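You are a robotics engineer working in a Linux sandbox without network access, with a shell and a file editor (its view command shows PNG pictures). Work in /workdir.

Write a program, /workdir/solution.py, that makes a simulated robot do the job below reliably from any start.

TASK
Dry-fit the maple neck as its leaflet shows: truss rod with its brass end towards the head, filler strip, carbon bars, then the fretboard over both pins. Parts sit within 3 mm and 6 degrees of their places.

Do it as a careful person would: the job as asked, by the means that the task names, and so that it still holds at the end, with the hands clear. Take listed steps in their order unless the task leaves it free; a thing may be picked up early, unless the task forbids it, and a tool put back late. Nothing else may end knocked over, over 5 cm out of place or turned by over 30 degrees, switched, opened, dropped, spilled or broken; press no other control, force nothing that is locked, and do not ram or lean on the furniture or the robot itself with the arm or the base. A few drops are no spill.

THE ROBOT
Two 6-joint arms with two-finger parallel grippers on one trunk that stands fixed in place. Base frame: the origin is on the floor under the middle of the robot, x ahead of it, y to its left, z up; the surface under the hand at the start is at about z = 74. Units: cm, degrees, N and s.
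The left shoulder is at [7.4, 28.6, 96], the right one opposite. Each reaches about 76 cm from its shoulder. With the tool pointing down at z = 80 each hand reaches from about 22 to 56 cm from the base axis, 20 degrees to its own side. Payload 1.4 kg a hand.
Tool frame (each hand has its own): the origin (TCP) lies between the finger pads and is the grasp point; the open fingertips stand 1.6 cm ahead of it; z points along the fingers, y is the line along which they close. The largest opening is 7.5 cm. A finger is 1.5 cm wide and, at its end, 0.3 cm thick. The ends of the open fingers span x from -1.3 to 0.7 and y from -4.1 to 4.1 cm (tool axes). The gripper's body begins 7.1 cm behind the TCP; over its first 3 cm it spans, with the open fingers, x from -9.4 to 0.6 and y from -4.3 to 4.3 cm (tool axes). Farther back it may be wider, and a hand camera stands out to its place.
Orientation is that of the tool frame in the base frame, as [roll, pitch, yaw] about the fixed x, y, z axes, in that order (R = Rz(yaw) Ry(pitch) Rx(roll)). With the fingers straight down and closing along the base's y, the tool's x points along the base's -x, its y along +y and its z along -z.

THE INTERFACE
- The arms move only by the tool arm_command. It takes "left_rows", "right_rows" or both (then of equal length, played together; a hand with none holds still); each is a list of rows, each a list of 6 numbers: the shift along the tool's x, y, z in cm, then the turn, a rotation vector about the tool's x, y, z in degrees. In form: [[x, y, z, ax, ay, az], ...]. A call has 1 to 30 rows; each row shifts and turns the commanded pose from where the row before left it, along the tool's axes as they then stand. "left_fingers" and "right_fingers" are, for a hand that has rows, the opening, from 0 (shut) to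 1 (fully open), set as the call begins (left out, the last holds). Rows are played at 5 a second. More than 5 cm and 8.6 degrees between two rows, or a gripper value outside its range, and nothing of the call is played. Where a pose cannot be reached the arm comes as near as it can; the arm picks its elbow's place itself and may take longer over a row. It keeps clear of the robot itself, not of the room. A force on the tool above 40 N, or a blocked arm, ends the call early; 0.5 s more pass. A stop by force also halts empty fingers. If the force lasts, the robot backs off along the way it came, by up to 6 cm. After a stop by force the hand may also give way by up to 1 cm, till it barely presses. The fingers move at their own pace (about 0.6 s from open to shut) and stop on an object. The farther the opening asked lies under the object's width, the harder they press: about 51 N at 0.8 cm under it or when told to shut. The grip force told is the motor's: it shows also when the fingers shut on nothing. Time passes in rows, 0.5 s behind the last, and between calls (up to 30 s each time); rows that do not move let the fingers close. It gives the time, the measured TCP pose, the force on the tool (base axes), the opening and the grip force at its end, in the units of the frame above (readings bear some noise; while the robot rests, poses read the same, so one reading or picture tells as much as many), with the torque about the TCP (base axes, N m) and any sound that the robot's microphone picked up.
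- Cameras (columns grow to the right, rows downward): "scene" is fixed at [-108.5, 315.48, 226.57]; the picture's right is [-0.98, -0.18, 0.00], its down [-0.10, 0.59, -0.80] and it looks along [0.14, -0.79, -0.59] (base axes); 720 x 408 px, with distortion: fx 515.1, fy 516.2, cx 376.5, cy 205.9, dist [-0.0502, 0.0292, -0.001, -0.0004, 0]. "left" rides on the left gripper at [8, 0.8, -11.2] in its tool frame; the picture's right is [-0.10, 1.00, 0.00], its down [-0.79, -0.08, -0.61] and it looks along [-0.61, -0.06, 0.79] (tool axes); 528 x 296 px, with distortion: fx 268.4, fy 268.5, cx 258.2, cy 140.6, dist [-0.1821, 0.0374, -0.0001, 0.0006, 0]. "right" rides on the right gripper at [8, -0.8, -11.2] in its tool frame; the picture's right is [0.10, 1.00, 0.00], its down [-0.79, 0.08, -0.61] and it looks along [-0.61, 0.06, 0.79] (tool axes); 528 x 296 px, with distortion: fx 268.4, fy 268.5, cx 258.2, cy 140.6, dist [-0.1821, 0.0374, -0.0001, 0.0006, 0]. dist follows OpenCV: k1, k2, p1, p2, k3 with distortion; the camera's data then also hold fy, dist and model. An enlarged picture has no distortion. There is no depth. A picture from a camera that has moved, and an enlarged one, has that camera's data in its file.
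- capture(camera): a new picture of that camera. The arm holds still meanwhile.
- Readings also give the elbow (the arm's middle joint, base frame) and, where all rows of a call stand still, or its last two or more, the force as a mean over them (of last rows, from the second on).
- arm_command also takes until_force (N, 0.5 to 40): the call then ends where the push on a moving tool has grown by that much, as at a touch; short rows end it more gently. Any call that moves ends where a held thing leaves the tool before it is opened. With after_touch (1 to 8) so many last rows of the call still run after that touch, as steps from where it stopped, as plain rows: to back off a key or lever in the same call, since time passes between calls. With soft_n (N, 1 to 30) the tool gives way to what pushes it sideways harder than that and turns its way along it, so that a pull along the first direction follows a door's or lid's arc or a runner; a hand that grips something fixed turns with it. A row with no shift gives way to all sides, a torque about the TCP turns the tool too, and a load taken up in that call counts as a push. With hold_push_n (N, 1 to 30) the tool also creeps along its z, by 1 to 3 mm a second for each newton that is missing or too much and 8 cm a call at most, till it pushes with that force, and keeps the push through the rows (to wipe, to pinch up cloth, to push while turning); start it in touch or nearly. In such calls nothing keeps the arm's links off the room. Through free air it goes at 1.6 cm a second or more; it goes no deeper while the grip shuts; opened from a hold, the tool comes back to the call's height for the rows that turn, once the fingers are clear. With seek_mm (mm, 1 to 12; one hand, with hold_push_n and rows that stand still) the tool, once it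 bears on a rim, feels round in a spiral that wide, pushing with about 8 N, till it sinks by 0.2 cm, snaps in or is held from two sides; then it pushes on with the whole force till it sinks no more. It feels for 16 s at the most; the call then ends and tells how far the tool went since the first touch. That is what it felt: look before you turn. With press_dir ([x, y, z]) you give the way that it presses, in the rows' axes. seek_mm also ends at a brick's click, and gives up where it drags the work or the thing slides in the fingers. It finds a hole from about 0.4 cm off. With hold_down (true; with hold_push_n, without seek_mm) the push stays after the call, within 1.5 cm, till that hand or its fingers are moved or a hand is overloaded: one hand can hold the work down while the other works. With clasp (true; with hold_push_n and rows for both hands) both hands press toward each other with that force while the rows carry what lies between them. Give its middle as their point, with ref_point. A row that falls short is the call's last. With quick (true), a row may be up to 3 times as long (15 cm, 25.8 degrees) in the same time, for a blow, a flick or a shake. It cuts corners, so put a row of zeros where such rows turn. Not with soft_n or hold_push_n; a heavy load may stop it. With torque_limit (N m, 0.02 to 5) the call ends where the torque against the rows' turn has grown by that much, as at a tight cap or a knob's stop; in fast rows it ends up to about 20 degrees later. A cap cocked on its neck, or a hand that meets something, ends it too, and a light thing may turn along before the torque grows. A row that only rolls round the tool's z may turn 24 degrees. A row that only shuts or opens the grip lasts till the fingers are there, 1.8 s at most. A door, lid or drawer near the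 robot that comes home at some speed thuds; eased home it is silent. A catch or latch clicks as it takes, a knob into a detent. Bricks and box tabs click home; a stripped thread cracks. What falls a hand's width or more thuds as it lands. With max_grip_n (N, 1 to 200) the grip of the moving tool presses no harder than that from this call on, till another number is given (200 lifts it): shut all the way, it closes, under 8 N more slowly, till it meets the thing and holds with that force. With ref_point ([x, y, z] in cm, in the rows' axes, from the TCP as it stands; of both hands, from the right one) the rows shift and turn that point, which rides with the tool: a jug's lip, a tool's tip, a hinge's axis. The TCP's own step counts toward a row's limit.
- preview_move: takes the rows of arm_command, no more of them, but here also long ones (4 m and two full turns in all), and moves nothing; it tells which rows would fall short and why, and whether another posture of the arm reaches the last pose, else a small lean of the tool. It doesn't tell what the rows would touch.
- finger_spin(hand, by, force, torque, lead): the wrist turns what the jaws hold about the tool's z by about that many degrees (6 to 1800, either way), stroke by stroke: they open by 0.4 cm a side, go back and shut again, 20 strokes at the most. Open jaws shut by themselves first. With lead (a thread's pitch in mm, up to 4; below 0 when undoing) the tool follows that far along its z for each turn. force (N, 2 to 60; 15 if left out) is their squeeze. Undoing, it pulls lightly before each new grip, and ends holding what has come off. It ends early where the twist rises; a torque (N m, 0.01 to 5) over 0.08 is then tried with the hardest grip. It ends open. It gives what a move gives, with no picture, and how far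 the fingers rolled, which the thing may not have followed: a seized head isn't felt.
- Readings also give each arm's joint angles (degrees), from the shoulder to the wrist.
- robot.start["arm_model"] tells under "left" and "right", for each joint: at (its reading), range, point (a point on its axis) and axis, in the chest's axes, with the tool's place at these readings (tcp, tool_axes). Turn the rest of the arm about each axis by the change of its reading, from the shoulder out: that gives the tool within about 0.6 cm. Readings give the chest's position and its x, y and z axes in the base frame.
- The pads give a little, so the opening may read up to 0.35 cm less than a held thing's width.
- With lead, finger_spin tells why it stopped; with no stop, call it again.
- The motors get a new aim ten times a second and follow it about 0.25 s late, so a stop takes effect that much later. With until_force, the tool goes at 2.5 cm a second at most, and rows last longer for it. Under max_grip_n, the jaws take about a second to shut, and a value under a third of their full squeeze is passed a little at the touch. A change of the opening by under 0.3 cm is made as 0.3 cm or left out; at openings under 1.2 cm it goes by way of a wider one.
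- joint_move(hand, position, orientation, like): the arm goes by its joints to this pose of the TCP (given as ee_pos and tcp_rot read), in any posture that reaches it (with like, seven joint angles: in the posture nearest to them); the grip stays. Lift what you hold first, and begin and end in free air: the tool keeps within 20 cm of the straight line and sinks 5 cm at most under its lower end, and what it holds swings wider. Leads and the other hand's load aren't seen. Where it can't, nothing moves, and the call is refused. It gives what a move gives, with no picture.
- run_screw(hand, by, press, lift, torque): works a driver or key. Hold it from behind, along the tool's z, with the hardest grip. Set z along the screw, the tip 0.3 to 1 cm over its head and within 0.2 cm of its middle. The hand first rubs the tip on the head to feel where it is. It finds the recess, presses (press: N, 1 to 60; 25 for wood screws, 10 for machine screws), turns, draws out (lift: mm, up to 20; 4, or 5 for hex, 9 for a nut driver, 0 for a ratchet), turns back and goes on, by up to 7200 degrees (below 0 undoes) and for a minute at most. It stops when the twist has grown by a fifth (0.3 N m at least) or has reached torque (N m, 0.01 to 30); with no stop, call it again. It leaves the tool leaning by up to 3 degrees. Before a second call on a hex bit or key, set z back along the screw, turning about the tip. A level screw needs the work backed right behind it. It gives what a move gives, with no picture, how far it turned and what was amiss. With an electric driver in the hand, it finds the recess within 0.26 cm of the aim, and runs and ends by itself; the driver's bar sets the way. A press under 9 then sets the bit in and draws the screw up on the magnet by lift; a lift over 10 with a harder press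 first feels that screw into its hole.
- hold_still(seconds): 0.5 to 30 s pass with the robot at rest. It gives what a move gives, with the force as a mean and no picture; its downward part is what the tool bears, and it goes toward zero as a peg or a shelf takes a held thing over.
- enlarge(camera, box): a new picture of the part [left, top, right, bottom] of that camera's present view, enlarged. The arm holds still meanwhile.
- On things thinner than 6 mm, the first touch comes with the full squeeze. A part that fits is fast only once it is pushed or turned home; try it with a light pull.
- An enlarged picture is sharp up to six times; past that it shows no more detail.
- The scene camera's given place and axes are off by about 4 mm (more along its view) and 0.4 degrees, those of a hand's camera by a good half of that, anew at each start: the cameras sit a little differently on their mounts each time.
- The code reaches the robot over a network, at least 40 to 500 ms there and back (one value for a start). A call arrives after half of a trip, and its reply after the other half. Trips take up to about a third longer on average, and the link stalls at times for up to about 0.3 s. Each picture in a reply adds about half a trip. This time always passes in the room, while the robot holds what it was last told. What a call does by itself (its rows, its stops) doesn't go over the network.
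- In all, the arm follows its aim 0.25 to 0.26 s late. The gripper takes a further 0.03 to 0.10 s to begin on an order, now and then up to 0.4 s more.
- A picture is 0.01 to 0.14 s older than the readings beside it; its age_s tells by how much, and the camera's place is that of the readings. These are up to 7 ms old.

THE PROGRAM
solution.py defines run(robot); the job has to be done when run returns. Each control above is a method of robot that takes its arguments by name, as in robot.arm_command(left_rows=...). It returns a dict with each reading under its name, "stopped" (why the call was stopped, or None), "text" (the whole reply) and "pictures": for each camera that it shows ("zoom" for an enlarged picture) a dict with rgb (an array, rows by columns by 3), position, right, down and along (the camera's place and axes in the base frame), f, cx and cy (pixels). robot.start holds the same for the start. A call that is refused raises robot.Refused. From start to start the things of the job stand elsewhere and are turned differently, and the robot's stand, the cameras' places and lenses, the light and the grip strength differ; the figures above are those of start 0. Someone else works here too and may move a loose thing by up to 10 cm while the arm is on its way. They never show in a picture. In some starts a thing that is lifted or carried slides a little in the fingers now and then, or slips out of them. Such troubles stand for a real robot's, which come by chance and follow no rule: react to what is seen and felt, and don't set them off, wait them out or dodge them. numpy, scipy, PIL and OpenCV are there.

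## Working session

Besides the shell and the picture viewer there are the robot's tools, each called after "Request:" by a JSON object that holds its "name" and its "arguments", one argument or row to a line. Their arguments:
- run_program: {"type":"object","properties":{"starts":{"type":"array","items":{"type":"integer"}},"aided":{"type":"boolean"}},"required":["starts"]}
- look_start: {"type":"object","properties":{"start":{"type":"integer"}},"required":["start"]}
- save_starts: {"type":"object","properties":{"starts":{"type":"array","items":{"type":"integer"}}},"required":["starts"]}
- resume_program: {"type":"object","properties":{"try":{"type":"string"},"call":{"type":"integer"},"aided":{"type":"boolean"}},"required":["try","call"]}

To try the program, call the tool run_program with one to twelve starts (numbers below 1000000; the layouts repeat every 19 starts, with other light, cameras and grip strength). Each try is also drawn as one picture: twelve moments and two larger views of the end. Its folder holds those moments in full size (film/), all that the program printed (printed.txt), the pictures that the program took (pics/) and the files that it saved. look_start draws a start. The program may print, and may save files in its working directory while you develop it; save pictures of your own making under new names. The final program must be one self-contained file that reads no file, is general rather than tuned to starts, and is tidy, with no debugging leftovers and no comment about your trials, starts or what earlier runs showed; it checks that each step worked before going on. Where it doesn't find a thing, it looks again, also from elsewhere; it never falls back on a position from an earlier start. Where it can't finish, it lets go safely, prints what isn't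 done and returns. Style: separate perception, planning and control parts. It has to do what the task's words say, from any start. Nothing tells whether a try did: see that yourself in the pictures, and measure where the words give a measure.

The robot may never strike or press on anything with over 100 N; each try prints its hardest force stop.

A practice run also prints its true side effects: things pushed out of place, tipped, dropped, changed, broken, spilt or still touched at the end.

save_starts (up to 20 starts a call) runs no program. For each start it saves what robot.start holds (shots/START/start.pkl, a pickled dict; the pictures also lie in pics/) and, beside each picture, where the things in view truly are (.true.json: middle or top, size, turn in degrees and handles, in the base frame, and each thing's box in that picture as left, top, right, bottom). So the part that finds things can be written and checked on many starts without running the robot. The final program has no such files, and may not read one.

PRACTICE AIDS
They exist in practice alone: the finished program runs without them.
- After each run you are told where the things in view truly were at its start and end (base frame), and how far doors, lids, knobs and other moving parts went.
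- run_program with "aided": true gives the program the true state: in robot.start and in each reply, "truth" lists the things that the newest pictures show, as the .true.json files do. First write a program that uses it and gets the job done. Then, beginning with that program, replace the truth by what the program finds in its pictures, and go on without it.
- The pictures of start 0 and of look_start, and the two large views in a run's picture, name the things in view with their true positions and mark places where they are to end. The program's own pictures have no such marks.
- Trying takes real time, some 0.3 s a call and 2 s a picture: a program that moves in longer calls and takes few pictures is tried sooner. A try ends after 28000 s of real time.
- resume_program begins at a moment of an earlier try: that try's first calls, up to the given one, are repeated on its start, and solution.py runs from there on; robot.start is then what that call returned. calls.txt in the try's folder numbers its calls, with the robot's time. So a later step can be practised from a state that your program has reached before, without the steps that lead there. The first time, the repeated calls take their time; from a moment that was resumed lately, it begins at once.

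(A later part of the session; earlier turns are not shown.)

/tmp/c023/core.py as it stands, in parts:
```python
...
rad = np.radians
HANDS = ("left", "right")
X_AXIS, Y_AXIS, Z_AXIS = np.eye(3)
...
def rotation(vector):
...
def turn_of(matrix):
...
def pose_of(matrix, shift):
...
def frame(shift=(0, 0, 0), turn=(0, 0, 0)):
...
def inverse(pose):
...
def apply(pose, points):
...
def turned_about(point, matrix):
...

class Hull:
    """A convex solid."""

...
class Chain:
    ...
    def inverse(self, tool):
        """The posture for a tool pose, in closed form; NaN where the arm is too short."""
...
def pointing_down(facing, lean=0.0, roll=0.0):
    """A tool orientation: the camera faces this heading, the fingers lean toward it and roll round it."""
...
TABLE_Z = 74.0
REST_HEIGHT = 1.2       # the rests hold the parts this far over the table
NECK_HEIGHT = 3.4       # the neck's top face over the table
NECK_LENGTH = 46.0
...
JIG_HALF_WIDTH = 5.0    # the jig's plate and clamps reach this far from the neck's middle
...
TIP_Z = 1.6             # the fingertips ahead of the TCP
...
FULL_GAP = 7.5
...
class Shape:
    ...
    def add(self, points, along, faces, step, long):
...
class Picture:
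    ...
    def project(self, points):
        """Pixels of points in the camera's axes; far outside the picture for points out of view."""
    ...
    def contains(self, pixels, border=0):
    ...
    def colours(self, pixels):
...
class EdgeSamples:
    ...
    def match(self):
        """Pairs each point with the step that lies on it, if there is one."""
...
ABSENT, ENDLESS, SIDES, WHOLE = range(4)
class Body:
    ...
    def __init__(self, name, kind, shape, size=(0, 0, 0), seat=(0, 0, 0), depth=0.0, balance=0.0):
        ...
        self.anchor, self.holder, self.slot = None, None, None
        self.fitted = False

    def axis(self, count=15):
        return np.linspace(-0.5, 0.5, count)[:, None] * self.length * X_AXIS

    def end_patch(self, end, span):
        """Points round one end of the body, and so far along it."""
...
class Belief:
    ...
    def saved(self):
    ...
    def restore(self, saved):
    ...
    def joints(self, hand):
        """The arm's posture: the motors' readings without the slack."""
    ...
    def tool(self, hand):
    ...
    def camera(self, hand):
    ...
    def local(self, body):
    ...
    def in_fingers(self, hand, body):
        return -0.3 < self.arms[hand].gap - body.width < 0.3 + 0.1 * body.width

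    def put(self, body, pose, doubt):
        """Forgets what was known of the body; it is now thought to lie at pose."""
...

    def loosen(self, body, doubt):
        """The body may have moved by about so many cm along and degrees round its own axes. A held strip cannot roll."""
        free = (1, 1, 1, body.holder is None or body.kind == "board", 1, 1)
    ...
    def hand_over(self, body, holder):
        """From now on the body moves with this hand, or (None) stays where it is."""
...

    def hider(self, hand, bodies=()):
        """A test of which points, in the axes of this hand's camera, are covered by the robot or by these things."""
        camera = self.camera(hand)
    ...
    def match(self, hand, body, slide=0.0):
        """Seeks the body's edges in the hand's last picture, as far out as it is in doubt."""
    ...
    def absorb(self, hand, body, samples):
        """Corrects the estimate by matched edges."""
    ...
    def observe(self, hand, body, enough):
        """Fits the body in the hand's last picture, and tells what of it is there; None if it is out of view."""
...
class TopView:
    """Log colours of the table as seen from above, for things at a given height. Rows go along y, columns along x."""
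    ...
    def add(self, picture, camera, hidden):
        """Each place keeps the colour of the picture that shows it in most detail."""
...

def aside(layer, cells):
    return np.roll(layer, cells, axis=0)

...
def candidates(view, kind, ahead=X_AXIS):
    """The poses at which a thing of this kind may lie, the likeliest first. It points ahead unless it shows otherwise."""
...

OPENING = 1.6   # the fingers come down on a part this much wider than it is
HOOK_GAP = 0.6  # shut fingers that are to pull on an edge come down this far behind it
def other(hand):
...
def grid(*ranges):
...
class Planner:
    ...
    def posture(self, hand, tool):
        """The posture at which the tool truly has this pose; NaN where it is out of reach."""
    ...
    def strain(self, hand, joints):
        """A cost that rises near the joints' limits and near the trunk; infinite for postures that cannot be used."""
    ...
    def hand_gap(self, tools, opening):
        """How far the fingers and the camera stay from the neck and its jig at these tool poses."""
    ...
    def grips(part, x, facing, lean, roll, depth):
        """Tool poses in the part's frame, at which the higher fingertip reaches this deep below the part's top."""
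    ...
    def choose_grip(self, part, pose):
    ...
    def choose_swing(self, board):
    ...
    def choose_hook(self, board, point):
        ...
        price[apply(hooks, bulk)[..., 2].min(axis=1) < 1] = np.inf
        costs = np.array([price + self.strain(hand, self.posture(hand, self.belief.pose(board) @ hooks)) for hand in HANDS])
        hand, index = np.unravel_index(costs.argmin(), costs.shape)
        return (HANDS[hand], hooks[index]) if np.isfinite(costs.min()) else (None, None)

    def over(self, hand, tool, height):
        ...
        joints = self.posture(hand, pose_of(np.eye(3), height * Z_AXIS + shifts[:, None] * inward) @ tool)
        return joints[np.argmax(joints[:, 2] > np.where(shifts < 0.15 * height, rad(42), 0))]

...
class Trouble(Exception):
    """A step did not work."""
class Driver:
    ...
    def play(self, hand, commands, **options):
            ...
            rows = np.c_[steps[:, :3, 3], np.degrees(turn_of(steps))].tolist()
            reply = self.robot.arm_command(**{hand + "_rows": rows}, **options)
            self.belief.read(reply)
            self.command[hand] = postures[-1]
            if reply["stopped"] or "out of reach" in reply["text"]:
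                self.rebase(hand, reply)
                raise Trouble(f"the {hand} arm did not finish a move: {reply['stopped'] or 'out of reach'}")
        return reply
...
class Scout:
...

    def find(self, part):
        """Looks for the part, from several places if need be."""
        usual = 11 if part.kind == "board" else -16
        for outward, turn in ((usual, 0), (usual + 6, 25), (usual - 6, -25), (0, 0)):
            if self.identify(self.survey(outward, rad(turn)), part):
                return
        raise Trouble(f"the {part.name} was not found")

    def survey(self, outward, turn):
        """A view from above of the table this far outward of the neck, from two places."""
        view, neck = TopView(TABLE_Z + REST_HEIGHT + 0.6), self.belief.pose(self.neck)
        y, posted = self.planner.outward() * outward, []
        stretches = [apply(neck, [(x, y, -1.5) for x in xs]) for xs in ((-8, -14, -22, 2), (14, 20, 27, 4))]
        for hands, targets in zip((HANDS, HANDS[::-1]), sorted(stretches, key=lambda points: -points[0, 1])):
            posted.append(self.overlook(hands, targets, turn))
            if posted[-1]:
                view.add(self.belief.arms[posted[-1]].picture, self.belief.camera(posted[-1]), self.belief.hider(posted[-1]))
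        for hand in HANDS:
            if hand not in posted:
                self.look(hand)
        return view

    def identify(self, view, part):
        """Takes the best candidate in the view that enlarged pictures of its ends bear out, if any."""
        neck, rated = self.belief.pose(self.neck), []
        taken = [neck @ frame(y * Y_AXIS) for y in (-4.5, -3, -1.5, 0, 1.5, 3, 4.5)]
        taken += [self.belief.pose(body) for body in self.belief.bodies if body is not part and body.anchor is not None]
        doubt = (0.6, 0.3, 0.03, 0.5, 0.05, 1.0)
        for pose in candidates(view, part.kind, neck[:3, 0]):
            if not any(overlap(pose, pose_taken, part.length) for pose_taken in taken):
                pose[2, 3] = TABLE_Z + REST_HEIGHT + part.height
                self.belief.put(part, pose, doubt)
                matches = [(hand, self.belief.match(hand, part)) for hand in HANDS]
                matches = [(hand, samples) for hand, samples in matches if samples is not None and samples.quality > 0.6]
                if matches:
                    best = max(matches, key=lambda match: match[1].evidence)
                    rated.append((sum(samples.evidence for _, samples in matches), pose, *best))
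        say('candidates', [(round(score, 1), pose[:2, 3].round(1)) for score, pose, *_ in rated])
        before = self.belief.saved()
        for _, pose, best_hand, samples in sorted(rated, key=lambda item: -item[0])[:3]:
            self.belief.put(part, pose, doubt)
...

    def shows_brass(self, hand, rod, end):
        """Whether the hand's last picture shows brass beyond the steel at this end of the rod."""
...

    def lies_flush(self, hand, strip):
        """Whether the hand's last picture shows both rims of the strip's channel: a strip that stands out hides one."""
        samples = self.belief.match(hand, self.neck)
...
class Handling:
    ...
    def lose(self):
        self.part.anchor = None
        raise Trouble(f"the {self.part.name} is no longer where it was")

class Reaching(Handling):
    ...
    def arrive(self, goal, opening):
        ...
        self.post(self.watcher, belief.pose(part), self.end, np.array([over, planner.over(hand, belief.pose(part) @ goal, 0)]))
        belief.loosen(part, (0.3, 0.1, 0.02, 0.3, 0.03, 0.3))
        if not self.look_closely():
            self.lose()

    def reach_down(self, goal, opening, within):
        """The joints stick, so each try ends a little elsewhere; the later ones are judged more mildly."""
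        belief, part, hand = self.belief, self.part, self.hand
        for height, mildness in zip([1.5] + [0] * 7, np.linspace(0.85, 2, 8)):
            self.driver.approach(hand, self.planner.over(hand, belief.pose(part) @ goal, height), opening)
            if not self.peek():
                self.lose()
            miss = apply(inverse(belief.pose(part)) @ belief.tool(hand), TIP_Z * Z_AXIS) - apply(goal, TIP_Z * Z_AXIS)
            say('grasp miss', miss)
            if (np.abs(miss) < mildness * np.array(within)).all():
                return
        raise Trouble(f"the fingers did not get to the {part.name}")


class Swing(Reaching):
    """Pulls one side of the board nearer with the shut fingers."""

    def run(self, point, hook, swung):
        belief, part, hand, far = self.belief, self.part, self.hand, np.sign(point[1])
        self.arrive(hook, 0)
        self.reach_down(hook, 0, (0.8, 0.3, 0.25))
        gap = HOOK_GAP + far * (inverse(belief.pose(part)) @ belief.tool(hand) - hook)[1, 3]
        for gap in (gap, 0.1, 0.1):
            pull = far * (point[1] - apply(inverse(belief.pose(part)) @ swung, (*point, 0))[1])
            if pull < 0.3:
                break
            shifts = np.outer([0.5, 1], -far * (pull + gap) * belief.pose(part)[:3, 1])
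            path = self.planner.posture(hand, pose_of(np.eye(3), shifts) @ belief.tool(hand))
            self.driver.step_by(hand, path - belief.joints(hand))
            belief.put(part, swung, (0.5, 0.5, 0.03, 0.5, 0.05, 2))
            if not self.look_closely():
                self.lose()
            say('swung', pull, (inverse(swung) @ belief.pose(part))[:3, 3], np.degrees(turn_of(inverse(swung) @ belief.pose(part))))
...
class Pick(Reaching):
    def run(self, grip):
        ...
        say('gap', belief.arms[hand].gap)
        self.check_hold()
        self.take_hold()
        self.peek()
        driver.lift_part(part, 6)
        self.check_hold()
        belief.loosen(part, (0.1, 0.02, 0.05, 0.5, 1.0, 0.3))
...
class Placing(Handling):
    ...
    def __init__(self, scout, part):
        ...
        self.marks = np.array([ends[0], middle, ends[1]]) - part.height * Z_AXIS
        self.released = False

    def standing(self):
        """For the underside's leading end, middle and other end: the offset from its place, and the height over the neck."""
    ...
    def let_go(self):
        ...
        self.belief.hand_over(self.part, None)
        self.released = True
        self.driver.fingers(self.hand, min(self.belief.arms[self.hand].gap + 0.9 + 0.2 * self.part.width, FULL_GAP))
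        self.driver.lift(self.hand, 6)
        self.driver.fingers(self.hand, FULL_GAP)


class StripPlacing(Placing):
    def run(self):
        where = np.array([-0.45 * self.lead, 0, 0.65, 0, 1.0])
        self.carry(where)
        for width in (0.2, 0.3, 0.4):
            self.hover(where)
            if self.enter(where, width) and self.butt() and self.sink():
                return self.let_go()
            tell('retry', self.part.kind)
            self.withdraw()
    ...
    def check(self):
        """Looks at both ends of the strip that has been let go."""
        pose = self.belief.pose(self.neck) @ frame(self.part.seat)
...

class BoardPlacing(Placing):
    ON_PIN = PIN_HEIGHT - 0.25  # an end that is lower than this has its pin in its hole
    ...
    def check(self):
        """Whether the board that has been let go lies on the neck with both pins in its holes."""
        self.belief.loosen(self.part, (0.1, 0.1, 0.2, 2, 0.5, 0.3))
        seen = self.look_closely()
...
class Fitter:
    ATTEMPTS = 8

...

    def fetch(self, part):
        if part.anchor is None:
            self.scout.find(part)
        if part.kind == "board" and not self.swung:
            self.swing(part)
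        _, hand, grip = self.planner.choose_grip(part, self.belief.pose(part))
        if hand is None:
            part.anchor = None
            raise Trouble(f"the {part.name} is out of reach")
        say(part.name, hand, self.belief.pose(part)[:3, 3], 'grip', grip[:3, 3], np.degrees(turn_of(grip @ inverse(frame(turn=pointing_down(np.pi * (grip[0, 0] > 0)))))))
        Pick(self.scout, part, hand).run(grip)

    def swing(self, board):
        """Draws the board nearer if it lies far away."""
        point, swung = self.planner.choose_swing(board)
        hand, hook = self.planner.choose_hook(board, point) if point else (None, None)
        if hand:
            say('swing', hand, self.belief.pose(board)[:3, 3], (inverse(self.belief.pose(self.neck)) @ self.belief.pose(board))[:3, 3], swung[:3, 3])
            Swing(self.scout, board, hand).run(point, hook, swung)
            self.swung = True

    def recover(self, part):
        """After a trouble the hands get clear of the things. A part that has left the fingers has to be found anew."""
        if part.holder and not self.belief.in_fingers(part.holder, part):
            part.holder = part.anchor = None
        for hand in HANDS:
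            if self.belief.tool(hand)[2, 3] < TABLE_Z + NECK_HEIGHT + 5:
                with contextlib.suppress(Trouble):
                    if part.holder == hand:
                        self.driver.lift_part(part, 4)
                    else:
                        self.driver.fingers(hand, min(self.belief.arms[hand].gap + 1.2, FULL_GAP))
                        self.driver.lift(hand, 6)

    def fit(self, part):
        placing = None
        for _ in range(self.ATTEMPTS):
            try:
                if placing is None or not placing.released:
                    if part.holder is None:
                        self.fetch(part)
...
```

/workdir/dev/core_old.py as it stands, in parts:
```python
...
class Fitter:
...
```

View /workdir/v/s.png

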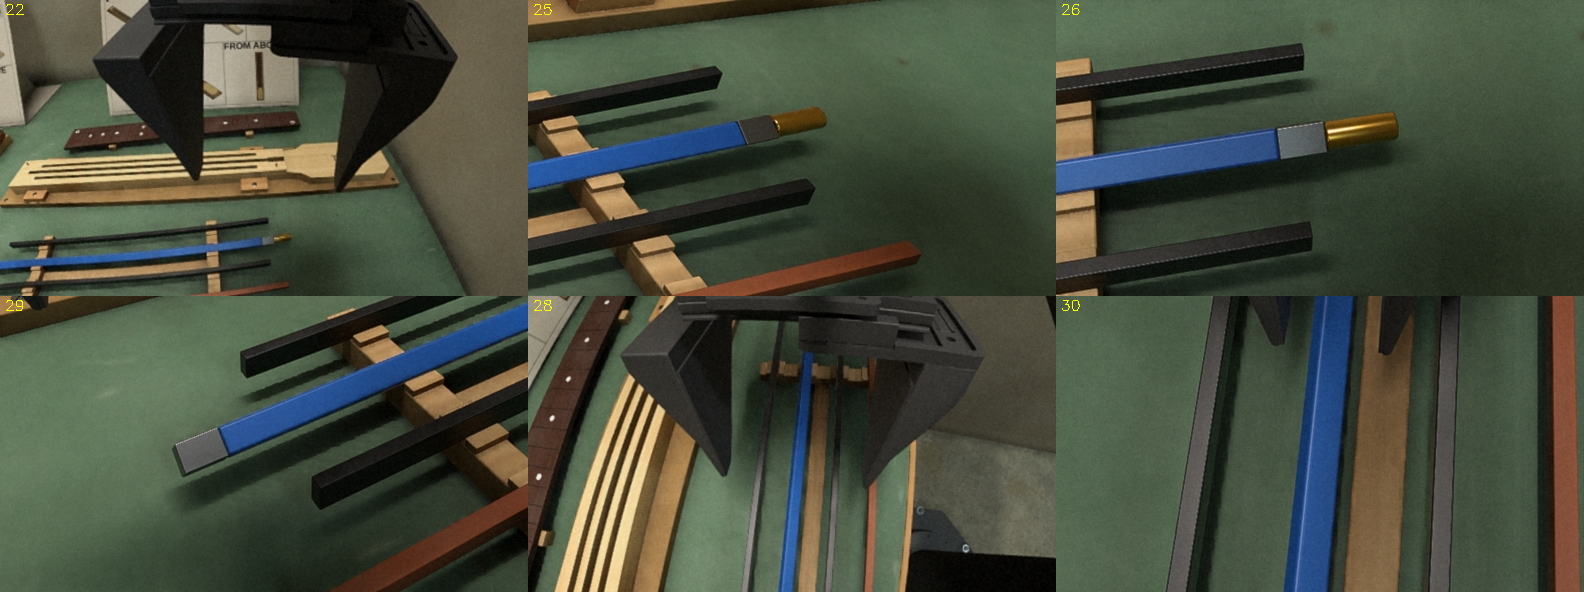

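```bash
cd /workdir/dev; cat > /tmp/e1.py <<'EOF'
from ed import *
sub('c1_geom.py',
'''class Hull:
''','''def roll_of(pose):
    return np.arctan2(pose[2, 1], pose[2, 2])


class Hull:
''')
sub('c4_belief.py',
'''        self.fitted = False

''','''        self.fitted = False
        self.disturbed = False             # something has gone wrong with it, so it may lie anyhow
        self.last_place = None             # where it was when it got lost

''',
'''        return -0.3 < self.arms[hand].gap - body.width < 0.3 + 0.1 * body.width
''','''        return self.arms[hand].gap > 0.95 * body.width - 0.3
''',
'''    def loosen(self, body, doubt):
''','''    def forget(self, body):
        if body.anchor is not None:
            body.last_place = self.pose(body)[:3, 3]
        body.anchor, body.holder, body.fitted, body.disturbed = None, None, False, True

    def loosen(self, body, doubt):
''',
'''    def hider(self, hand, bodies=()):
''','''    def recall(self, shots):
        """Goes through (hand, picture) pairs taken since the last move, making each that hand's last picture."""
        for hand, picture in shots:
            if picture is not None:
                self.arms[hand].picture = picture
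                yield hand

    def hider(self, hand, bodies=()):
''')
sub('c5_find.py',
'''def aside(layer, cells):
''','''def rolled_poses(part, pose):
    """The ways in which a part may have come to rest about here. A tall strip may lean in its slot or lie on its side."""
    centre = apply(pose, -part.height / 2 * Z_AXIS)
    level = frame(centre, pose[:3, :3] @ rotation(-roll_of(pose) * X_AXIS))
    rolls = (0, 20, -20, 55, -55, 90) if part.height > part.width else (0, 15, -15, 30, -30)
    return [level @ frame(turn=roll * X_AXIS) @ frame(part.height / 2 * Z_AXIS) for roll in rad(rolls)]


def aside(layer, cells):
''')
sub('c6_plan.py',
'''OPENING = 1.6   #''','''OPENING = 2.2   #''',
'''        costs = np.array([price + self.strain(hand, self.posture(hand, self.belief.pose(board) @ hooks)) for hand in HANDS])
        hand, index = np.unravel_index(costs.argmin(), costs.shape)
        return (HANDS[hand], hooks[index]) if np.isfinite(costs.min()) else (None, None)
''','''        return self.easiest(board, hooks, price)

    def choose_tipping(self, strip):
        """The hand, and the pose in the frame of a leaning strip, at which the lower finger tips it upright as it closes."""
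        tilt = roll_of(self.belief.pose(strip))
        side = np.sign(tilt)
        upright = turned_about(np.array([0, -side * strip.width / 2, -strip.height]), rotation(-tilt * X_AXIS))
        facing, lean, shift, roll = grid((0, np.pi), rad(np.arange(-25, 36, 5)), np.arange(-6, 7, 2), rad([12, 18, 25]))
        rolled = pose_of(rotation(np.outer(side * roll, X_AXIS)), np.zeros(3)) @ frame(0.5 * side * Y_AXIS)
        tools = upright @ rolled @ self.grips(strip, shift, facing, lean, 0 * roll, 0.25)
        price = (lean / rad(25)) ** 2 + np.abs(shift) / 8 - roll / rad(6)
        return self.easiest(strip, tools, np.where(self.hand_gap(self.belief.pose(strip) @ tools, 4.5) > 0.3, price, np.inf))

    def easiest(self, part, tools, price):
        """The hand, and the one of these poses in the part's frame, that cost least."""
        costs = np.array([price + self.strain(hand, self.posture(hand, self.belief.pose(part) @ tools)) for hand in HANDS])
        hand, index = np.unravel_index(costs.argmin(), costs.shape)
        return (HANDS[hand], tools[index]) if np.isfinite(costs.min()) else (None, None)
''',
'''np.where(shifts < 0.15 * height, rad(42), 0))]''','''np.where(shifts < 0.2 * height - 0.3, rad(42), 0))]''')
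sub('c7_control.py',
'''            reply = self.robot.arm_command(**{hand + "_rows": rows}, **options)
''','''            try:
                reply = self.robot.arm_command(**{hand + "_rows": rows}, **options)
            except self.robot.Refused as refusal:
                self.goal[hand] = self.belief.joints(hand)
                raise Trouble(f"a move of the {hand} arm was refused: {refusal}") from refusal
''')
between('c8_survey.py','    def find(self, part):','    def shows_brass(','''    def find(self, part):
        """Looks for the part, from several places if need be: first where it got lost, or on its side of the neck."""
        usual = first = 11 if part.kind == "board" else -16
        if part.last_place is not None:
            first = np.clip(self.planner.outward() * apply(inverse(self.belief.pose(self.neck)), part.last_place)[1], -18, 11)
        for outward, turn in ((first, 0), (usual + 6, 25), (usual - 6, -25), (0, 0)):
            if self.identify(part, self.survey(outward, rad(turn))):
                return
        raise Trouble(f"the {part.name} was not found")

    def survey(self, outward, turn):
        """Takes pictures from two places over the table, this far outward of the neck. Gives the hands that got there."""
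        neck, y = self.belief.pose(self.neck), self.planner.outward() * outward
        stretches = [apply(neck, [(x, y, -1.5) for x in xs]) for xs in ((-8, -14, -22, 2), (14, 20, 27, 4))]
        views = {floor: TopView(TABLE_Z + floor + 0.6) for floor in (REST_HEIGHT, NECK_HEIGHT)}
        posted = []
        for hands, targets in zip((HANDS, HANDS[::-1]), sorted(stretches, key=lambda points: -points[0, 1])):
            hand = self.overlook(hands, targets, turn)
            posted.append(hand)
            for view in views.values() if hand else ():
                view.add(self.belief.arms[hand].picture, self.belief.camera(hand), self.belief.hider(hand))
        for hand in HANDS:
            if hand not in posted:
                self.look(hand)
        return views

    def places(self, part, views):
        """Poses at which the views may show the part. Only one that has been disturbed may lie on the neck or its jig."""
        neck = self.belief.pose(self.neck)
        for floor in (REST_HEIGHT, NECK_HEIGHT)[:1 + part.disturbed]:
            for pose in candidates(views[floor], part.kind, neck[:3, 0]):
                x, y, _ = np.abs(apply(inverse(neck) @ pose, part.axis())).T
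                share = np.mean((x < NECK_LENGTH / 2) & (y < JIG_HALF_WIDTH + 0.6))
                if (share > 0 if floor == NECK_HEIGHT else share < 0.3 or part.disturbed):
                    pose[2, 3] = TABLE_Z + floor + part.height
                    yield pose

    def identify(self, part, views):
        """Takes the best place in the views that enlarged pictures of the part's ends bear out, if any."""
        doubt, rated = (0.6, 0.5, 0.5, 5, 1.5, 1) if part.disturbed else (0.6, 0.3, 0.03, 0.5, 0.05, 1), []
        for pose in self.places(part, views):
            self.belief.put(part, pose, doubt)
            matches = [(hand, self.belief.match(hand, part)) for hand in HANDS]
            matches = [(hand, samples) for hand, samples in matches if samples is not None and samples.quality > 0.6]
            if matches:
                score = sum(samples.evidence for _, samples in matches)
                score -= 0 if part.last_place is None else 2 * np.linalg.norm(pose[:2, 3] - part.last_place[:2])
                rated.append((score, pose, *max(matches, key=lambda match: match[1].evidence)))
        say('candidates', [(round(float(score), 1), pose[:3, 3].round(1)) for score, pose, *_ in rated])
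        before = self.belief.saved()
        for _, pose, best_hand, samples in sorted(rated, key=lambda item: -item[0])[:3]:
            self.belief.put(part, pose, doubt)
            if part.disturbed:
                self.find_roll(part)
            else:
                self.belief.absorb(best_hand, part, samples)
            ends = [{self.magnify(hand, part, end) for hand in HANDS} - {None, SIDES} for end in (-1, 1)]
            say('ends', ends)
            if any(ends) and all(WHOLE in verdicts for verdicts in ends if verdicts):
                return True
            self.belief.restore(before)
        part.anchor = None
        return False

    def find_roll(self, part):
        """Tries each way in which a fallen part may lie on new pictures, and keeps the one that fits them best."""
        belief, pose, before, fits = self.belief, self.belief.pose(part), self.belief.saved(), []
        shots = [(hand, self.driver.capture(hand)) for hand in HANDS]
        shots += [(hand, self.driver.enlarge(hand, apply(pose, part.end_patch(end, 8)))) for end in (-1, 1) for hand in HANDS]
        for rolled in rolled_poses(part, pose):
            belief.restore(before)
            belief.put(part, rolled, (0.6, 0.5, 0.5, 8, 1.5, 1))
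            for hand in belief.recall(shots):
                belief.observe(hand, part, 0.6)
            matches = filter(None, [belief.match(hand, part) for hand in belief.recall(shots)])
            fits.append((sum(samples.evidence for samples in matches), part.anchor, belief.saved()))
            say('  roll', round(np.degrees(roll_of(rolled))), '->', round(np.degrees(roll_of(belief.pose(part)))), belief.pose(part)[:3, 3], round(fits[-1][0], 1))
        _, part.anchor, best = max(fits, key=lambda fit: fit[0])
        belief.restore(best)

''')
sub('c8_survey.py',
'''    def lies_flush(self, hand, strip):
''','''    def shows_in_channel(self, hand, strip):
        """Whether the hand's last picture shows the strip's colour in its channel, as against the wood on both sides."""
        picture = self.belief.arms[hand].picture
        x, y = grid(np.arange(-17, 17.1, 0.5), strip.seat[1] + np.array([0, -0.69, 0.69]))
        points = apply(inverse(self.belief.camera(hand)) @ self.belief.pose(self.neck), np.c_[x, y, 0 * x])
        pixels = picture.project(points)
        seen = (picture.contains(pixels, 2) & ~self.belief.hider(hand)(points)).reshape(-1, 3).all(axis=1)
        if seen.sum() < 5:
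            return False
        red, green, blue = np.median([1, -0.5, -0.5] @ np.log(picture.colours(pixels) + 3).reshape(-1, 3, 3)[seen], axis=0)
        tell('   colour', hand[0], seen.sum(), np.round([red - green, blue - red], 2))
        return red - green > 0.31 if strip.kind == "filler" else blue - red > 0.1

    def lies_flush(self, hand, strip):
''')
sub('c9_job.py',
'''        self.part.anchor = None
        raise Trouble(f"the {self.part.name} is no longer''','''        self.belief.forget(self.part)
        raise Trouble(f"the {self.part.name} is no longer''',
'''        belief.loosen(part, (0.3, 0.1, 0.02, 0.3, 0.03, 0.3))
        if not self.look_closely():
            self.lose()
''','''        belief.loosen(part, (0.3, 0.1, 0.02, 0.3, 0.03, 0.3))
        roll = roll_of(belief.pose(part))
        if part.disturbed:
            self.scout.look(self.watcher)
            self.scout.look(hand)
            self.scout.find_roll(part)
        if not self.look_closely():
            self.lose()
        if abs(roll_of(belief.pose(part)) - roll) > rad(12):
            raise Trouble(f"the {part.name} lies otherwise than it seemed")
''')
between('c9_job.py','    def reach_down(','class Swing(','''    def reach_down(self, goal, opening, within):
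        """Stops short till the fingers are sure to pass the part.

        The joints stick, so each try ends a little elsewhere; the later ones are judged more mildly.
        """
        belief, part, hand, height = self.belief, self.part, self.hand, 1.5
        for mildness in np.linspace(0.85, 2.1, 9):
            self.driver.approach(hand, self.planner.over(hand, belief.pose(part) @ goal, height), opening)
            if not self.peek():
                self.lose()
            miss = apply(inverse(belief.pose(part)) @ belief.tool(hand), TIP_Z * Z_AXIS) - apply(goal, TIP_Z * Z_AXIS)
            miss = rotation(roll_of(belief.pose(part)) * X_AXIS) @ miss
            say('grasp miss', miss)
            if (np.abs(miss) < mildness * np.array(within)).all():
                return
            height = 0 if abs(miss[1]) < 0.4 * mildness else 1.5
        raise Trouble(f"the fingers did not get to the {part.name}")


class Tipping(Reaching):
    """Tips a strip that leans in its slot upright, with one finger as it closes."""

    def run(self, goal):
        self.arrive(goal, FULL_GAP)
        self.reach_down(goal, 4.5, (0.8, 0.18, 0.15))
        self.driver.fingers(self.hand, 1.5)
        self.driver.fingers(self.hand, 3)
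        self.driver.lift(self.hand, 6)
        self.belief.forget(self.part)


''')
sub('c9_job.py',
'''        self.check_hold()
        self.take_hold()
''','''        self.check_hold()
        if belief.arms[hand].gap > 1.14 * part.width:
            raise Trouble(f"the {part.name} is caught by its corners")
        self.take_hold()
''',
'''        self.released = False

''','''
''',
'''        self.released = True
''','''''',
'''        self.driver.fingers(self.hand, FULL_GAP)


class StripPlacing''','''        self.driver.fingers(self.hand, FULL_GAP)

    def give_up(self):
        """Lays the part on the neck as well as it can."""
        where = (0, 0.7, 0.3, 0.7, 0.3)
        with contextlib.suppress(Trouble):
            self.driver.travel(self.hand, self.posture_for(where, 3.5))
            self.driver.approach(self.hand, self.posture_for(where))
        self.let_go()


class StripPlacing''',
'''        """Whether the board that has been let go lies on the neck with both pins in its holes."""
''','''        """Whether the board that has left the fingers lies on the neck with both pins in its holes."""
        if self.part.anchor is None:
            return False
''')
between('c9_job.py','''        """Looks at both ends of the strip''','class BoardPlacing','''        """Whether the strip that has left the fingers lies in its channel, seen from above and at both ends."""
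        scout, part, pose = self.scout, self.part, self.belief.pose(self.neck) @ frame(self.part.seat)
        part.fitted = True
        self.belief.put(part, pose, (0.1, 0.03, 0.03, 1, 0.1, 0.1))
        scout.look(self.hand)
        there, flush = scout.shows_in_channel(self.hand, part), True
        for hand, end in ((self.watcher, self.end), (self.hand, -self.end)):
            self.post(hand, pose, end, self.belief.joints(other(hand)))
            scout.look(hand)
            self.watch(hand, end, 6)
            there, flush = there | scout.shows_in_channel(hand, part), flush & scout.lies_flush(hand, part)
        tell(part.kind, self.hand[0], 'there', there, 'flush', flush)
        if not (there and flush):
            self.belief.forget(part)
        return there and flush


''')
between('c9_job.py','    def fetch(self, part):',None,'''    def fetch(self, part):
        if part.anchor is None:
            self.scout.find(part)
        if part.kind == "board":
            self.swing(part)
        elif part.kind != "filler" and abs(roll_of(self.belief.pose(part))) > rad(35):
            self.tip_upright(part)
        _, hand, grip = self.planner.choose_grip(part, self.belief.pose(part))
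        if hand is None:
            self.belief.forget(part)
            raise Trouble(f"the {part.name} is out of reach")
        say(part.name, hand, self.belief.pose(part)[:3, 3], 'grip', grip[:3, 3], np.degrees(turn_of(grip @ inverse(frame(turn=pointing_down(np.pi * (grip[0, 0] > 0)))))))
        Pick(self.scout, part, hand).run(grip)

    def swing(self, board):
        """Draws the board nearer, once, if it lies far away."""
        point, swung = (None, None) if self.swung else self.planner.choose_swing(board)
        hand, hook = self.planner.choose_hook(board, point) if point else (None, None)
        if hand:
            say('swing', hand, self.belief.pose(board)[:3, 3], (inverse(self.belief.pose(self.neck)) @ self.belief.pose(board))[:3, 3], swung[:3, 3])
            Swing(self.scout, board, hand).run(point, hook, swung)
            self.swung = True

    def tip_upright(self, strip):
        hand, goal = self.planner.choose_tipping(strip)
        tell('tipping', hand, round(np.degrees(roll_of(self.belief.pose(strip)))))
        if hand:
            Tipping(self.scout, strip, hand).run(goal)
            self.scout.find(strip)
        if abs(roll_of(self.belief.pose(strip))) > rad(35):
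            raise Trouble(f"the {strip.name} does not stand upright")

    def recover(self, part):
        """After a trouble the hands get clear of the things. A part that has left the fingers has to be found anew."""
        part.disturbed = True
        if part.holder and not self.belief.in_fingers(part.holder, part):
            self.belief.forget(part)
        for hand in HANDS:
            if self.belief.tool(hand)[2, 3] < TABLE_Z + NECK_HEIGHT + 5:
                with contextlib.suppress(Trouble):
                    if part.holder == hand:
                        self.driver.lift_part(part, 4)
                    else:
                        self.driver.fingers(hand, min(self.belief.arms[hand].gap + 1.2, FULL_GAP))
                        self.driver.lift(hand, 6)

    def fit(self, part):
        placing, reason = None, "it did not stay in its place"
        for _ in range(self.ATTEMPTS):
            try:
                if placing is None:
                    if part.holder is None:
                        self.fetch(part)
                    placing = (BoardPlacing if part.kind == "board" else StripPlacing)(self.scout, part)
                if part.holder:
                    placing.run()
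                if placing.check():
                    return
                placing = None
            except Trouble as trouble:
                tell('TROUBLE', trouble)
                reason = trouble
                self.recover(part)
        if part.holder:
            Placing(self.scout, part).give_up()
        raise Trouble(reason)

    def run(self):
        remaining = list(self.parts)
        try:
            self.scout.find_neck()
            while remaining:
                self.fit(remaining[0])
                remaining.pop(0)
        except Trouble as trouble:
            print(f"Not fitted: {', '.join(part.name for part in remaining)} ({trouble}).")
        for hand in HANDS:
            with contextlib.suppress(Trouble):
                self.driver.make_way(hand, self.belief.joints(other(hand)))


def run(robot):
    Fitter(robot).run()
''')
sub('c9_job.py','    ATTEMPTS = 8','    ATTEMPTS = 10')
EOF
PYTHONPATH=.:$PYTHONPATH python3 /tmp/e1.py && python3 build.py && python3 -c "import core" && cat > sol_drop.py <<'EOF'
import sys; sys.path.insert(0,'/workdir/dev')
from harness import *
names={'rod':'truss rod','filler':'mahogany filler strip','bar':'carbon bar','board':'slotted fretboard'}
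def job(robot):
    F=Fitter(robot); F.scout.find_neck(); rng=np.random.default_rng(int(abs(robot.start['left_ee_pos'][0])*1000)); B=F.belief
    def truth(part,p):
        T=[t for t in robot.last.get('truth',[]) if t['name']==names[part.kind]]
        if not T: return None
        t=min(T,key=lambda t:np.hypot(*(np.array(t['centre'][:2])-p[:2]+[.5,0]))); return t['centre'],t['yaw'],t['tilt']
    fr=F.scout.find_roll
    def find_roll(part):
        fr(part); P=B.pose(part); c=apply(P,-part.height/2*Z_AXIS); F.driver.capture('right')
        tell('  est',c.round(1),round(np.degrees(roll_of(P))),'true',truth(part,c))
    F.scout.find_roll=find_roll
    real=F.driver.lift_part
    def drop(part,height):
        h=part.holder; P=B.pose(part); s=rng.choice([-1,1]); F.driver.lift(h,1.5)
        goal=frame(0.9*Z_AXIS)@P@turned_about(-.5*Z_AXIS,rotation(s*rad(rng.uniform(25,33))*X_AXIS))@frame(rng.uniform(-.2,.2)*Y_AXIS)@inverse(B.local(part))
        q=F.planner.posture(h,goal)
        if np.isnan(q).any(): q=F.planner.posture(h,frame(3*Z_AXIS)@P@frame(.4*Y_AXIS)@inverse(B.local(part)))
        F.driver.follow(h,[q],4); F.driver.fingers(h,part.width+0.8); F.driver.fingers(h,3); F.driver.lift(h,5); F.driver.fingers(h,0); F.driver.capture(h)
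        tell(part.kind,'dropped',truth(part,P[:3,3])); F.driver.lift_part=real; raise Trouble('dropped')
    for part in [F.parts[0],F.parts[2]]:
        F.driver.lift_part=drop
        for k in range(6):
            try: F.fetch(part)
            except Trouble as e: tell('T',e); F.recover(part); continue
            h=part.holder; F.driver.capture(h); tell('HELD',B.arms[h].gap,truth(part,B.pose(part)[:3,3]))
            F.driver.lift(h,-5); B.hand_over(part,None); F.driver.fingers(h,2); F.driver.lift(h,6); break
        B.forget(part)
def run(robot): main(robot,job)
EOF
cp sol_drop.py ../solution.py; mkdir -p /tmp/c025; cp core.py /tmp/c025/
```

```text
(no output)
```

Request:
{"name": "run_program", "arguments": {
  "starts": [31,33,37,42],
  "aided": true
}}

```text
start 31: the program ran to its end; ended at 319 s after 271 calls; force stops 0; side effects: none; picture: runs/025_start31/film.png
truly, at the start (base frame, cm): truss rod middle [30.3, -17.3, 75.7], turned -91.0 degrees; mahogany filler strip middle [24.3, -17.1, 75.5], turned -91.0 degrees; carbon bar middle [27.3, -17.3, 75.7], turned -91.0 degrees; carbon bar middle [33.3, -18.2, 75.7], turned -91.0 degrees; slotted fretboard middle [55.8, -10.9, 75.5], turned -89.0 degrees; strip rest middle [28.8, -16.9, 74.7], turned -91.0 degrees; tuner bushing middle [26.5, 25.5, 75.6], turned -5.0 degrees; tuner bushing middle [26.5, 28.7, 75.6], turned -22.0 degrees; fretboard rest middle [55.8, -10.9, 74.6], turned -89.0 degrees; tuner bushing middle [26.5, 31.9, 75.6], turned -39.0 degrees; bushing block middle [26.5, 33.5, 74.8], turned -90.0 degrees; slotted bone nut middle [31.8, 33.5, 74.5], turned -86.0 degrees; tuner bushing middle [26.5, 35.1, 75.6], turned -56.0 degrees
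truly, at the end (base frame, cm): truss rod middle [34.3, -17.4, 75.5], turned -92.0 degrees; mahogany filler strip middle [26.6, -17.1, 75.5], turned -92.0 degrees; carbon bar middle [29.8, -17.3, 75.7], turned -92.0 degrees; carbon bar middle [35.6, -18.5, 75.7], turned -92.0 degrees; slotted fretboard middle [55.8, -10.9, 75.5], turned -89.0 degrees; strip rest middle [31.2, -17.0, 74.7], turned -92.0 degrees; fretboard rest middle [55.8, -10.9, 74.6], turned -89.0 degrees; bushing block middle [26.5, 33.5, 74.8], turned -90.0 degrees; neck leaflet middle [71.9, -12.3, 87.3], turned -89.0 degrees
[ 49.8] rod dropped ([31.6, -17.2, 75.6], -91.0, 116)
[ 49.8] T dropped
[ 61.4]   est [ 31.1 -16.9  75.5] 72 true ([31.6, -17.2, 75.6], -91.0, 116)
[ 61.4] tipping right 72
[ 81.3]   est [ 30.9 -16.9  75.7] 70 true ([31.6, -17.2, 75.6], -91.0, 116)
[107.4]   est [ 31.9 -16.9  75.4] 94 true ([32.5, -17.2, 75.5], -92.0, 90)
[107.4] T the truss rod does not stand upright
[107.4] tipping right 93
[124.1]   est [ 31.8 -16.9  75.6] 89 true ([32.5, -17.2, 75.5], -92.0, 90)
[153.6]   est [ 32.9 -17.1  75.4] 107 true ([33.4, -17.3, 75.5], -92.0, 90)
[153.6] T the truss rod does not stand upright
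[153.6] tipping right 103
[169.5]   est [ 32.8 -17.1  75.6] 91 true ([33.4, -17.3, 75.5], -92.0, 90)
[169.5] T the truss rod lies otherwise than it seemed
[169.5] tipping right 91
[175.9]   est [ 32.8 -17.1  75.6] 91 true ([33.4, -17.3, 75.5], -92.0, 90)
[205.8]   est [ 33.9 -17.1  75.4] 113 true ([34.3, -17.4, 75.5], -92.0, 90)
[205.8] T the truss rod does not stand upright
[205.8] tipping right 114
[221.8]   est [ 33.7 -17.2  75.5] 91 true ([34.3, -17.4, 75.5], -92.0, 90)
[221.8] T the truss rod lies otherwise than it seemed
[271.9] bar dropped ([29.8, -17.3, 75.7], -92.0, 36)
[271.9] T dropped
[283.6]   est [ 29.3 -17.   75.6] -57 true ([29.8, -17.3, 75.7], -92.0, 36)
[283.6]   est [ 34.9 -18.2  75.7] 4 true ([35.5, -18.4, 75.7], -92.0, 0)
[298.2]   est [ 34.9 -18.3  75.6] 3 true ([35.5, -18.4, 75.7], -92.0, 0)
[311.2] HELD 0.36 ([35.5, -18.4, 81.5], -92.0, 0)
real 382 sim 319.0 at 05:01:56

start 33: the program ran to its end; ended at 289 s after 262 calls; force stops 0; side effects: none; picture: runs/025_start33/film.png
truly, at the start (base frame, cm): truss rod middle [30.5, -7.9, 75.7], turned -97.0 degrees; mahogany filler strip middle [24.6, -7.1, 75.5], turned -97.0 degrees; carbon bar middle [27.6, -7.6, 75.7], turned -97.0 degrees; carbon bar middle [33.4, -9.2, 75.7], turned -97.0 degrees; slotted fretboard middle [56.1, -4.4, 75.5], turned -90.0 degrees; strip rest middle [29.1, -7.4, 74.7], turned -97.0 degrees; fretboard rest middle [56.1, -4.4, 74.6], turned -90.0 degrees; slotted bone nut middle [31.8, 38.5, 74.5], turned -86.0 degrees; bushing block middle [26.5, 38.5, 74.8], turned -90.0 degrees
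truly, at the end (base frame, cm): truss rod middle [35.0, -8.1, 75.5], turned -96.0 degrees; mahogany filler strip middle [27.3, -7.6, 75.5], turned -96.0 degrees; carbon bar middle [32.1, -7.7, 75.7], turned -96.0 degrees; carbon bar middle [36.1, -9.4, 75.7], turned -96.0 degrees; slotted fretboard middle [56.1, -4.4, 75.5], turned -90.0 degrees; strip rest middle [31.8, -7.8, 74.7], turned -96.0 degrees; fretboard rest middle [56.1, -4.4, 74.6], turned -90.0 degrees; bushing block middle [26.5, 38.5, 74.8], turned -90.0 degrees; neck leaflet middle [72.3, -11.2, 87.3], turned -92.0 degrees
[ 47.3] rod dropped ([32.0, -7.7, 75.6], -97.0, 106)
[ 47.3] T dropped
[ 55.1]   est [31.8 -8.2 75.4] 27 true ([32.0, -7.7, 75.6], -97.0, 106)
[ 71.1]   est [31.4 -8.3 75.6] 79 true ([32.0, -7.7, 75.6], -97.0, 106)
[ 71.1] T the truss rod lies otherwise than it seemed
[ 71.1] tipping right 79
[ 77.7]   est [31.4 -8.3 75.6] 79 true ([32.0, -7.7, 75.6], -97.0, 106)
[105.4]   est [32.6 -8.5 75.4] 94 true ([33.1, -7.9, 75.5], -97.0, 90)
[105.4] T the truss rod does not stand upright
[105.4] tipping left 93
[122.2]   est [32.5 -8.5 75.4] 95 true ([33.1, -7.9, 75.5], -97.0, 90)
[149.4]   est [33.7 -8.6 75.4] 110 true ([34.2, -8.0, 75.5], -98.0, 90)
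[149.4] T the truss rod does not stand upright
[149.4] tipping left 109
[166.3]   est [33.5 -8.6 75.6] 97 true ([34.2, -8.0, 75.5], -98.0, 90)
[166.3] T the truss rod lies otherwise than it seemed
[166.3] tipping left 97
[172.8]   est [33.5 -8.6 75.6] 96 true ([34.2, -8.0, 75.5], -98.0, 90)
[195.2]   est [34.5 -8.7 75.4] 112 true ([35.0, -8.1, 75.5], -96.0, 90)
[195.2] T the truss rod does not stand upright
[242.4] bar dropped ([31.9, -8.0, 75.7], -96.0, 180)
[242.4] T dropped
[252.6]   est [31.2 -8.6 75.7] 3 true ([31.9, -8.0, 75.7], -96.0, 180)
[265.2]   est [31.3 -8.7 75.7] 4 true ([31.9, -8.0, 75.7], -96.0, 180)
[280.5] HELD 0.39 ([31.9, -7.8, 81.4], -96.0, 179)
real 358 sim 288.5 at 05:01:30

start 37: the program ran to its end; ended at 220 s after 183 calls; force stops 0; side effects: none; picture: runs/025_start37/film.png
truly, at the start (base frame, cm): truss rod middle [39.9, -10.4, 75.7], turned -86.0 degrees; mahogany filler strip middle [33.9, -10.8, 75.5], turned -86.0 degrees; carbon bar middle [36.9, -10.7, 75.7], turned -86.0 degrees; carbon bar middle [42.9, -11.0, 75.7], turned -86.0 degrees; slotted fretboard middle [65.9, -14.7, 75.5], turned -87.0 degrees; strip rest middle [38.3, -10.1, 74.7], turned -86.0 degrees; tuner bushing middle [36.5, 25.5, 75.6], turned -5.0 degrees; tuner bushing middle [36.5, 28.7, 75.6], turned -22.0 degrees; tuner bushing middle [36.5, 31.9, 75.6], turned -39.0 degrees; bushing block middle [36.5, 33.5, 74.8], turned -90.0 degrees; tuner bushing middle [36.5, 35.1, 75.6], turned -56.0 degrees; slotted bone nut middle [41.8, 33.5, 74.5], turned -86.0 degrees; fretboard rest middle [65.9, -14.7, 74.6], turned -87.0 degrees; tuner bushing middle [36.5, 38.3, 75.6], turned -73.0 degrees
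truly, at the end (base frame, cm): truss rod middle [37.5, -10.7, 75.7], turned -91.0 degrees; mahogany filler strip middle [32.3, -10.7, 75.5], turned -86.0 degrees; carbon bar middle [35.3, -10.7, 75.7], turned -87.0 degrees; carbon bar middle [41.3, -11.0, 75.7], turned -86.0 degrees; slotted fretboard middle [65.9, -14.7, 75.5], turned -87.0 degrees; strip rest middle [36.7, -10.1, 74.7], turned -87.0 degrees; fretboard rest middle [65.9, -14.7, 74.6], turned -87.0 degrees; bushing block middle [36.5, 33.5, 74.8], turned -90.0 degrees
[ 55.0] rod dropped ([39.3, -10.7, 75.8], -87.0, 55)
[ 55.0] T dropped
[ 63.1]   est [40.6 -9.5 75.7] 51 true ([39.3, -10.7, 75.8], -87.0, 55)
[ 63.1] tipping right 51
[ 81.1]   est [40.5 -9.6 75.9] 51 true ([39.3, -10.7, 75.8], -87.0, 55)
[ 90.5] T the truss rod is no longer where it was
[103.3]   est [40.4 -9.6 75.2] 124 true ([39.0, -10.7, 75.7], -89.0, 130)
[103.3] tipping right 124
[118.9]   est [40.4 -9.6 75.4] -52 true ([39.0, -10.7, 75.7], -89.0, 130)
[118.9] T the truss rod lies otherwise than it seemed
[118.9] tipping right -53
[135.7]   est [40.3 -9.6 75.7] -55 true ([39.0, -10.7, 75.7], -89.0, 130)
[157.8]   est [39.4 -9.6 75.9] -40 true ([38.1, -10.7, 75.7], -91.0, 135)
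[157.8] T the truss rod does not stand upright
[157.8] tipping right -41
[167.1]   est [39.3 -9.6 75.8] -41 true ([38.1, -10.7, 75.7], -91.0, 135)
[191.5]   est [38.7 -9.3 75.9] -39 true ([37.5, -10.7, 75.7], -91.0, 136)
[191.5] T the truss rod does not stand upright
[191.5] tipping right -40
[206.8] T the left arm did not finish a move: out of reach
[209.7] T the left arm did not finish a move: out of reach
[211.6] T the left arm did not finish a move: out of reach
[213.7] T the left arm did not finish a move: out of reach
[215.9] T the left arm did not finish a move: out of reach
[218.1] T the left arm did not finish a move: out of reach
[220.1] T the left arm did not finish a move: out of reach
real 252 sim 220.1 at 04:59:46

start 42: the program ran to its end; ended at 188 s after 169 calls; force stops 0; side effects: none; picture: runs/025_start42/film.png
truly, at the start (base frame, cm): truss rod middle [39.5, -3.1, 75.7], turned -40.0 degrees; mahogany filler strip middle [35.6, -7.7, 75.5], turned -40.0 degrees; carbon bar middle [37.6, -5.5, 75.7], turned -40.0 degrees; carbon bar middle [42.0, -1.4, 75.7], turned -40.0 degrees; slotted fretboard middle [46.4, 25.8, 75.5], turned -48.0 degrees; fretboard rest middle [46.4, 25.8, 74.6], turned -48.0 degrees; strip rest middle [38.2, -4.1, 74.7], turned -40.0 degrees; neck leaflet middle [61.3, 33.3, 87.3], turned -44.0 degrees
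truly, at the end (base frame, cm): truss rod middle [39.0, -2.6, 75.7], turned -40.0 degrees; mahogany filler strip middle [35.5, -7.7, 75.5], turned -40.0 degrees; carbon bar middle [37.5, -5.2, 75.7], turned -40.0 degrees; carbon bar middle [41.8, -1.2, 75.7], turned -40.0 degrees; slotted fretboard middle [46.4, 25.8, 75.5], turned -48.0 degrees; strip rest middle [38.2, -4.1, 74.7], turned -40.0 degrees; fretboard rest middle [46.4, 25.8, 74.6], turned -48.0 degrees; neck leaflet middle [61.3, 33.3, 87.3], turned -44.0 degrees
[ 49.2] rod dropped ([39.3, -2.9, 75.7], -40.0, 28)
[ 49.2] T dropped
[ 60.7]   est [38.4 -3.  75.6] -22 true ([39.3, -2.9, 75.7], -40.0, 28)
[ 76.9]   est [38.3 -3.1 75.8] -27 true ([39.3, -2.9, 75.7], -40.0, 28)
[ 76.9] T the truss rod lies the other way round
[ 82.6]   est [36.7 -1.5 75.8] 25 true ([39.3, -2.9, 75.7], -40.0, 28)
[ 97.1] HELD 0.5 ([38.8, -2.7, 80.7], -40.0, 27)
[144.9] bar dropped ([37.5, -5.2, 75.7], -40.0, 50)
[144.9] T dropped
[153.0]   est [41.2 -1.5 75.7] 2 true ([42.0, -1.4, 75.7], -40.0, 0)
[168.4]   est [41.2 -1.6 75.7] 4 true ([42.0, -1.4, 75.7], -40.0, 0)
[180.2] HELD 0.38 ([41.8, -1.4, 81.2], -40.0, 1)
real 228 sim 187.6 at 04:59:20
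```

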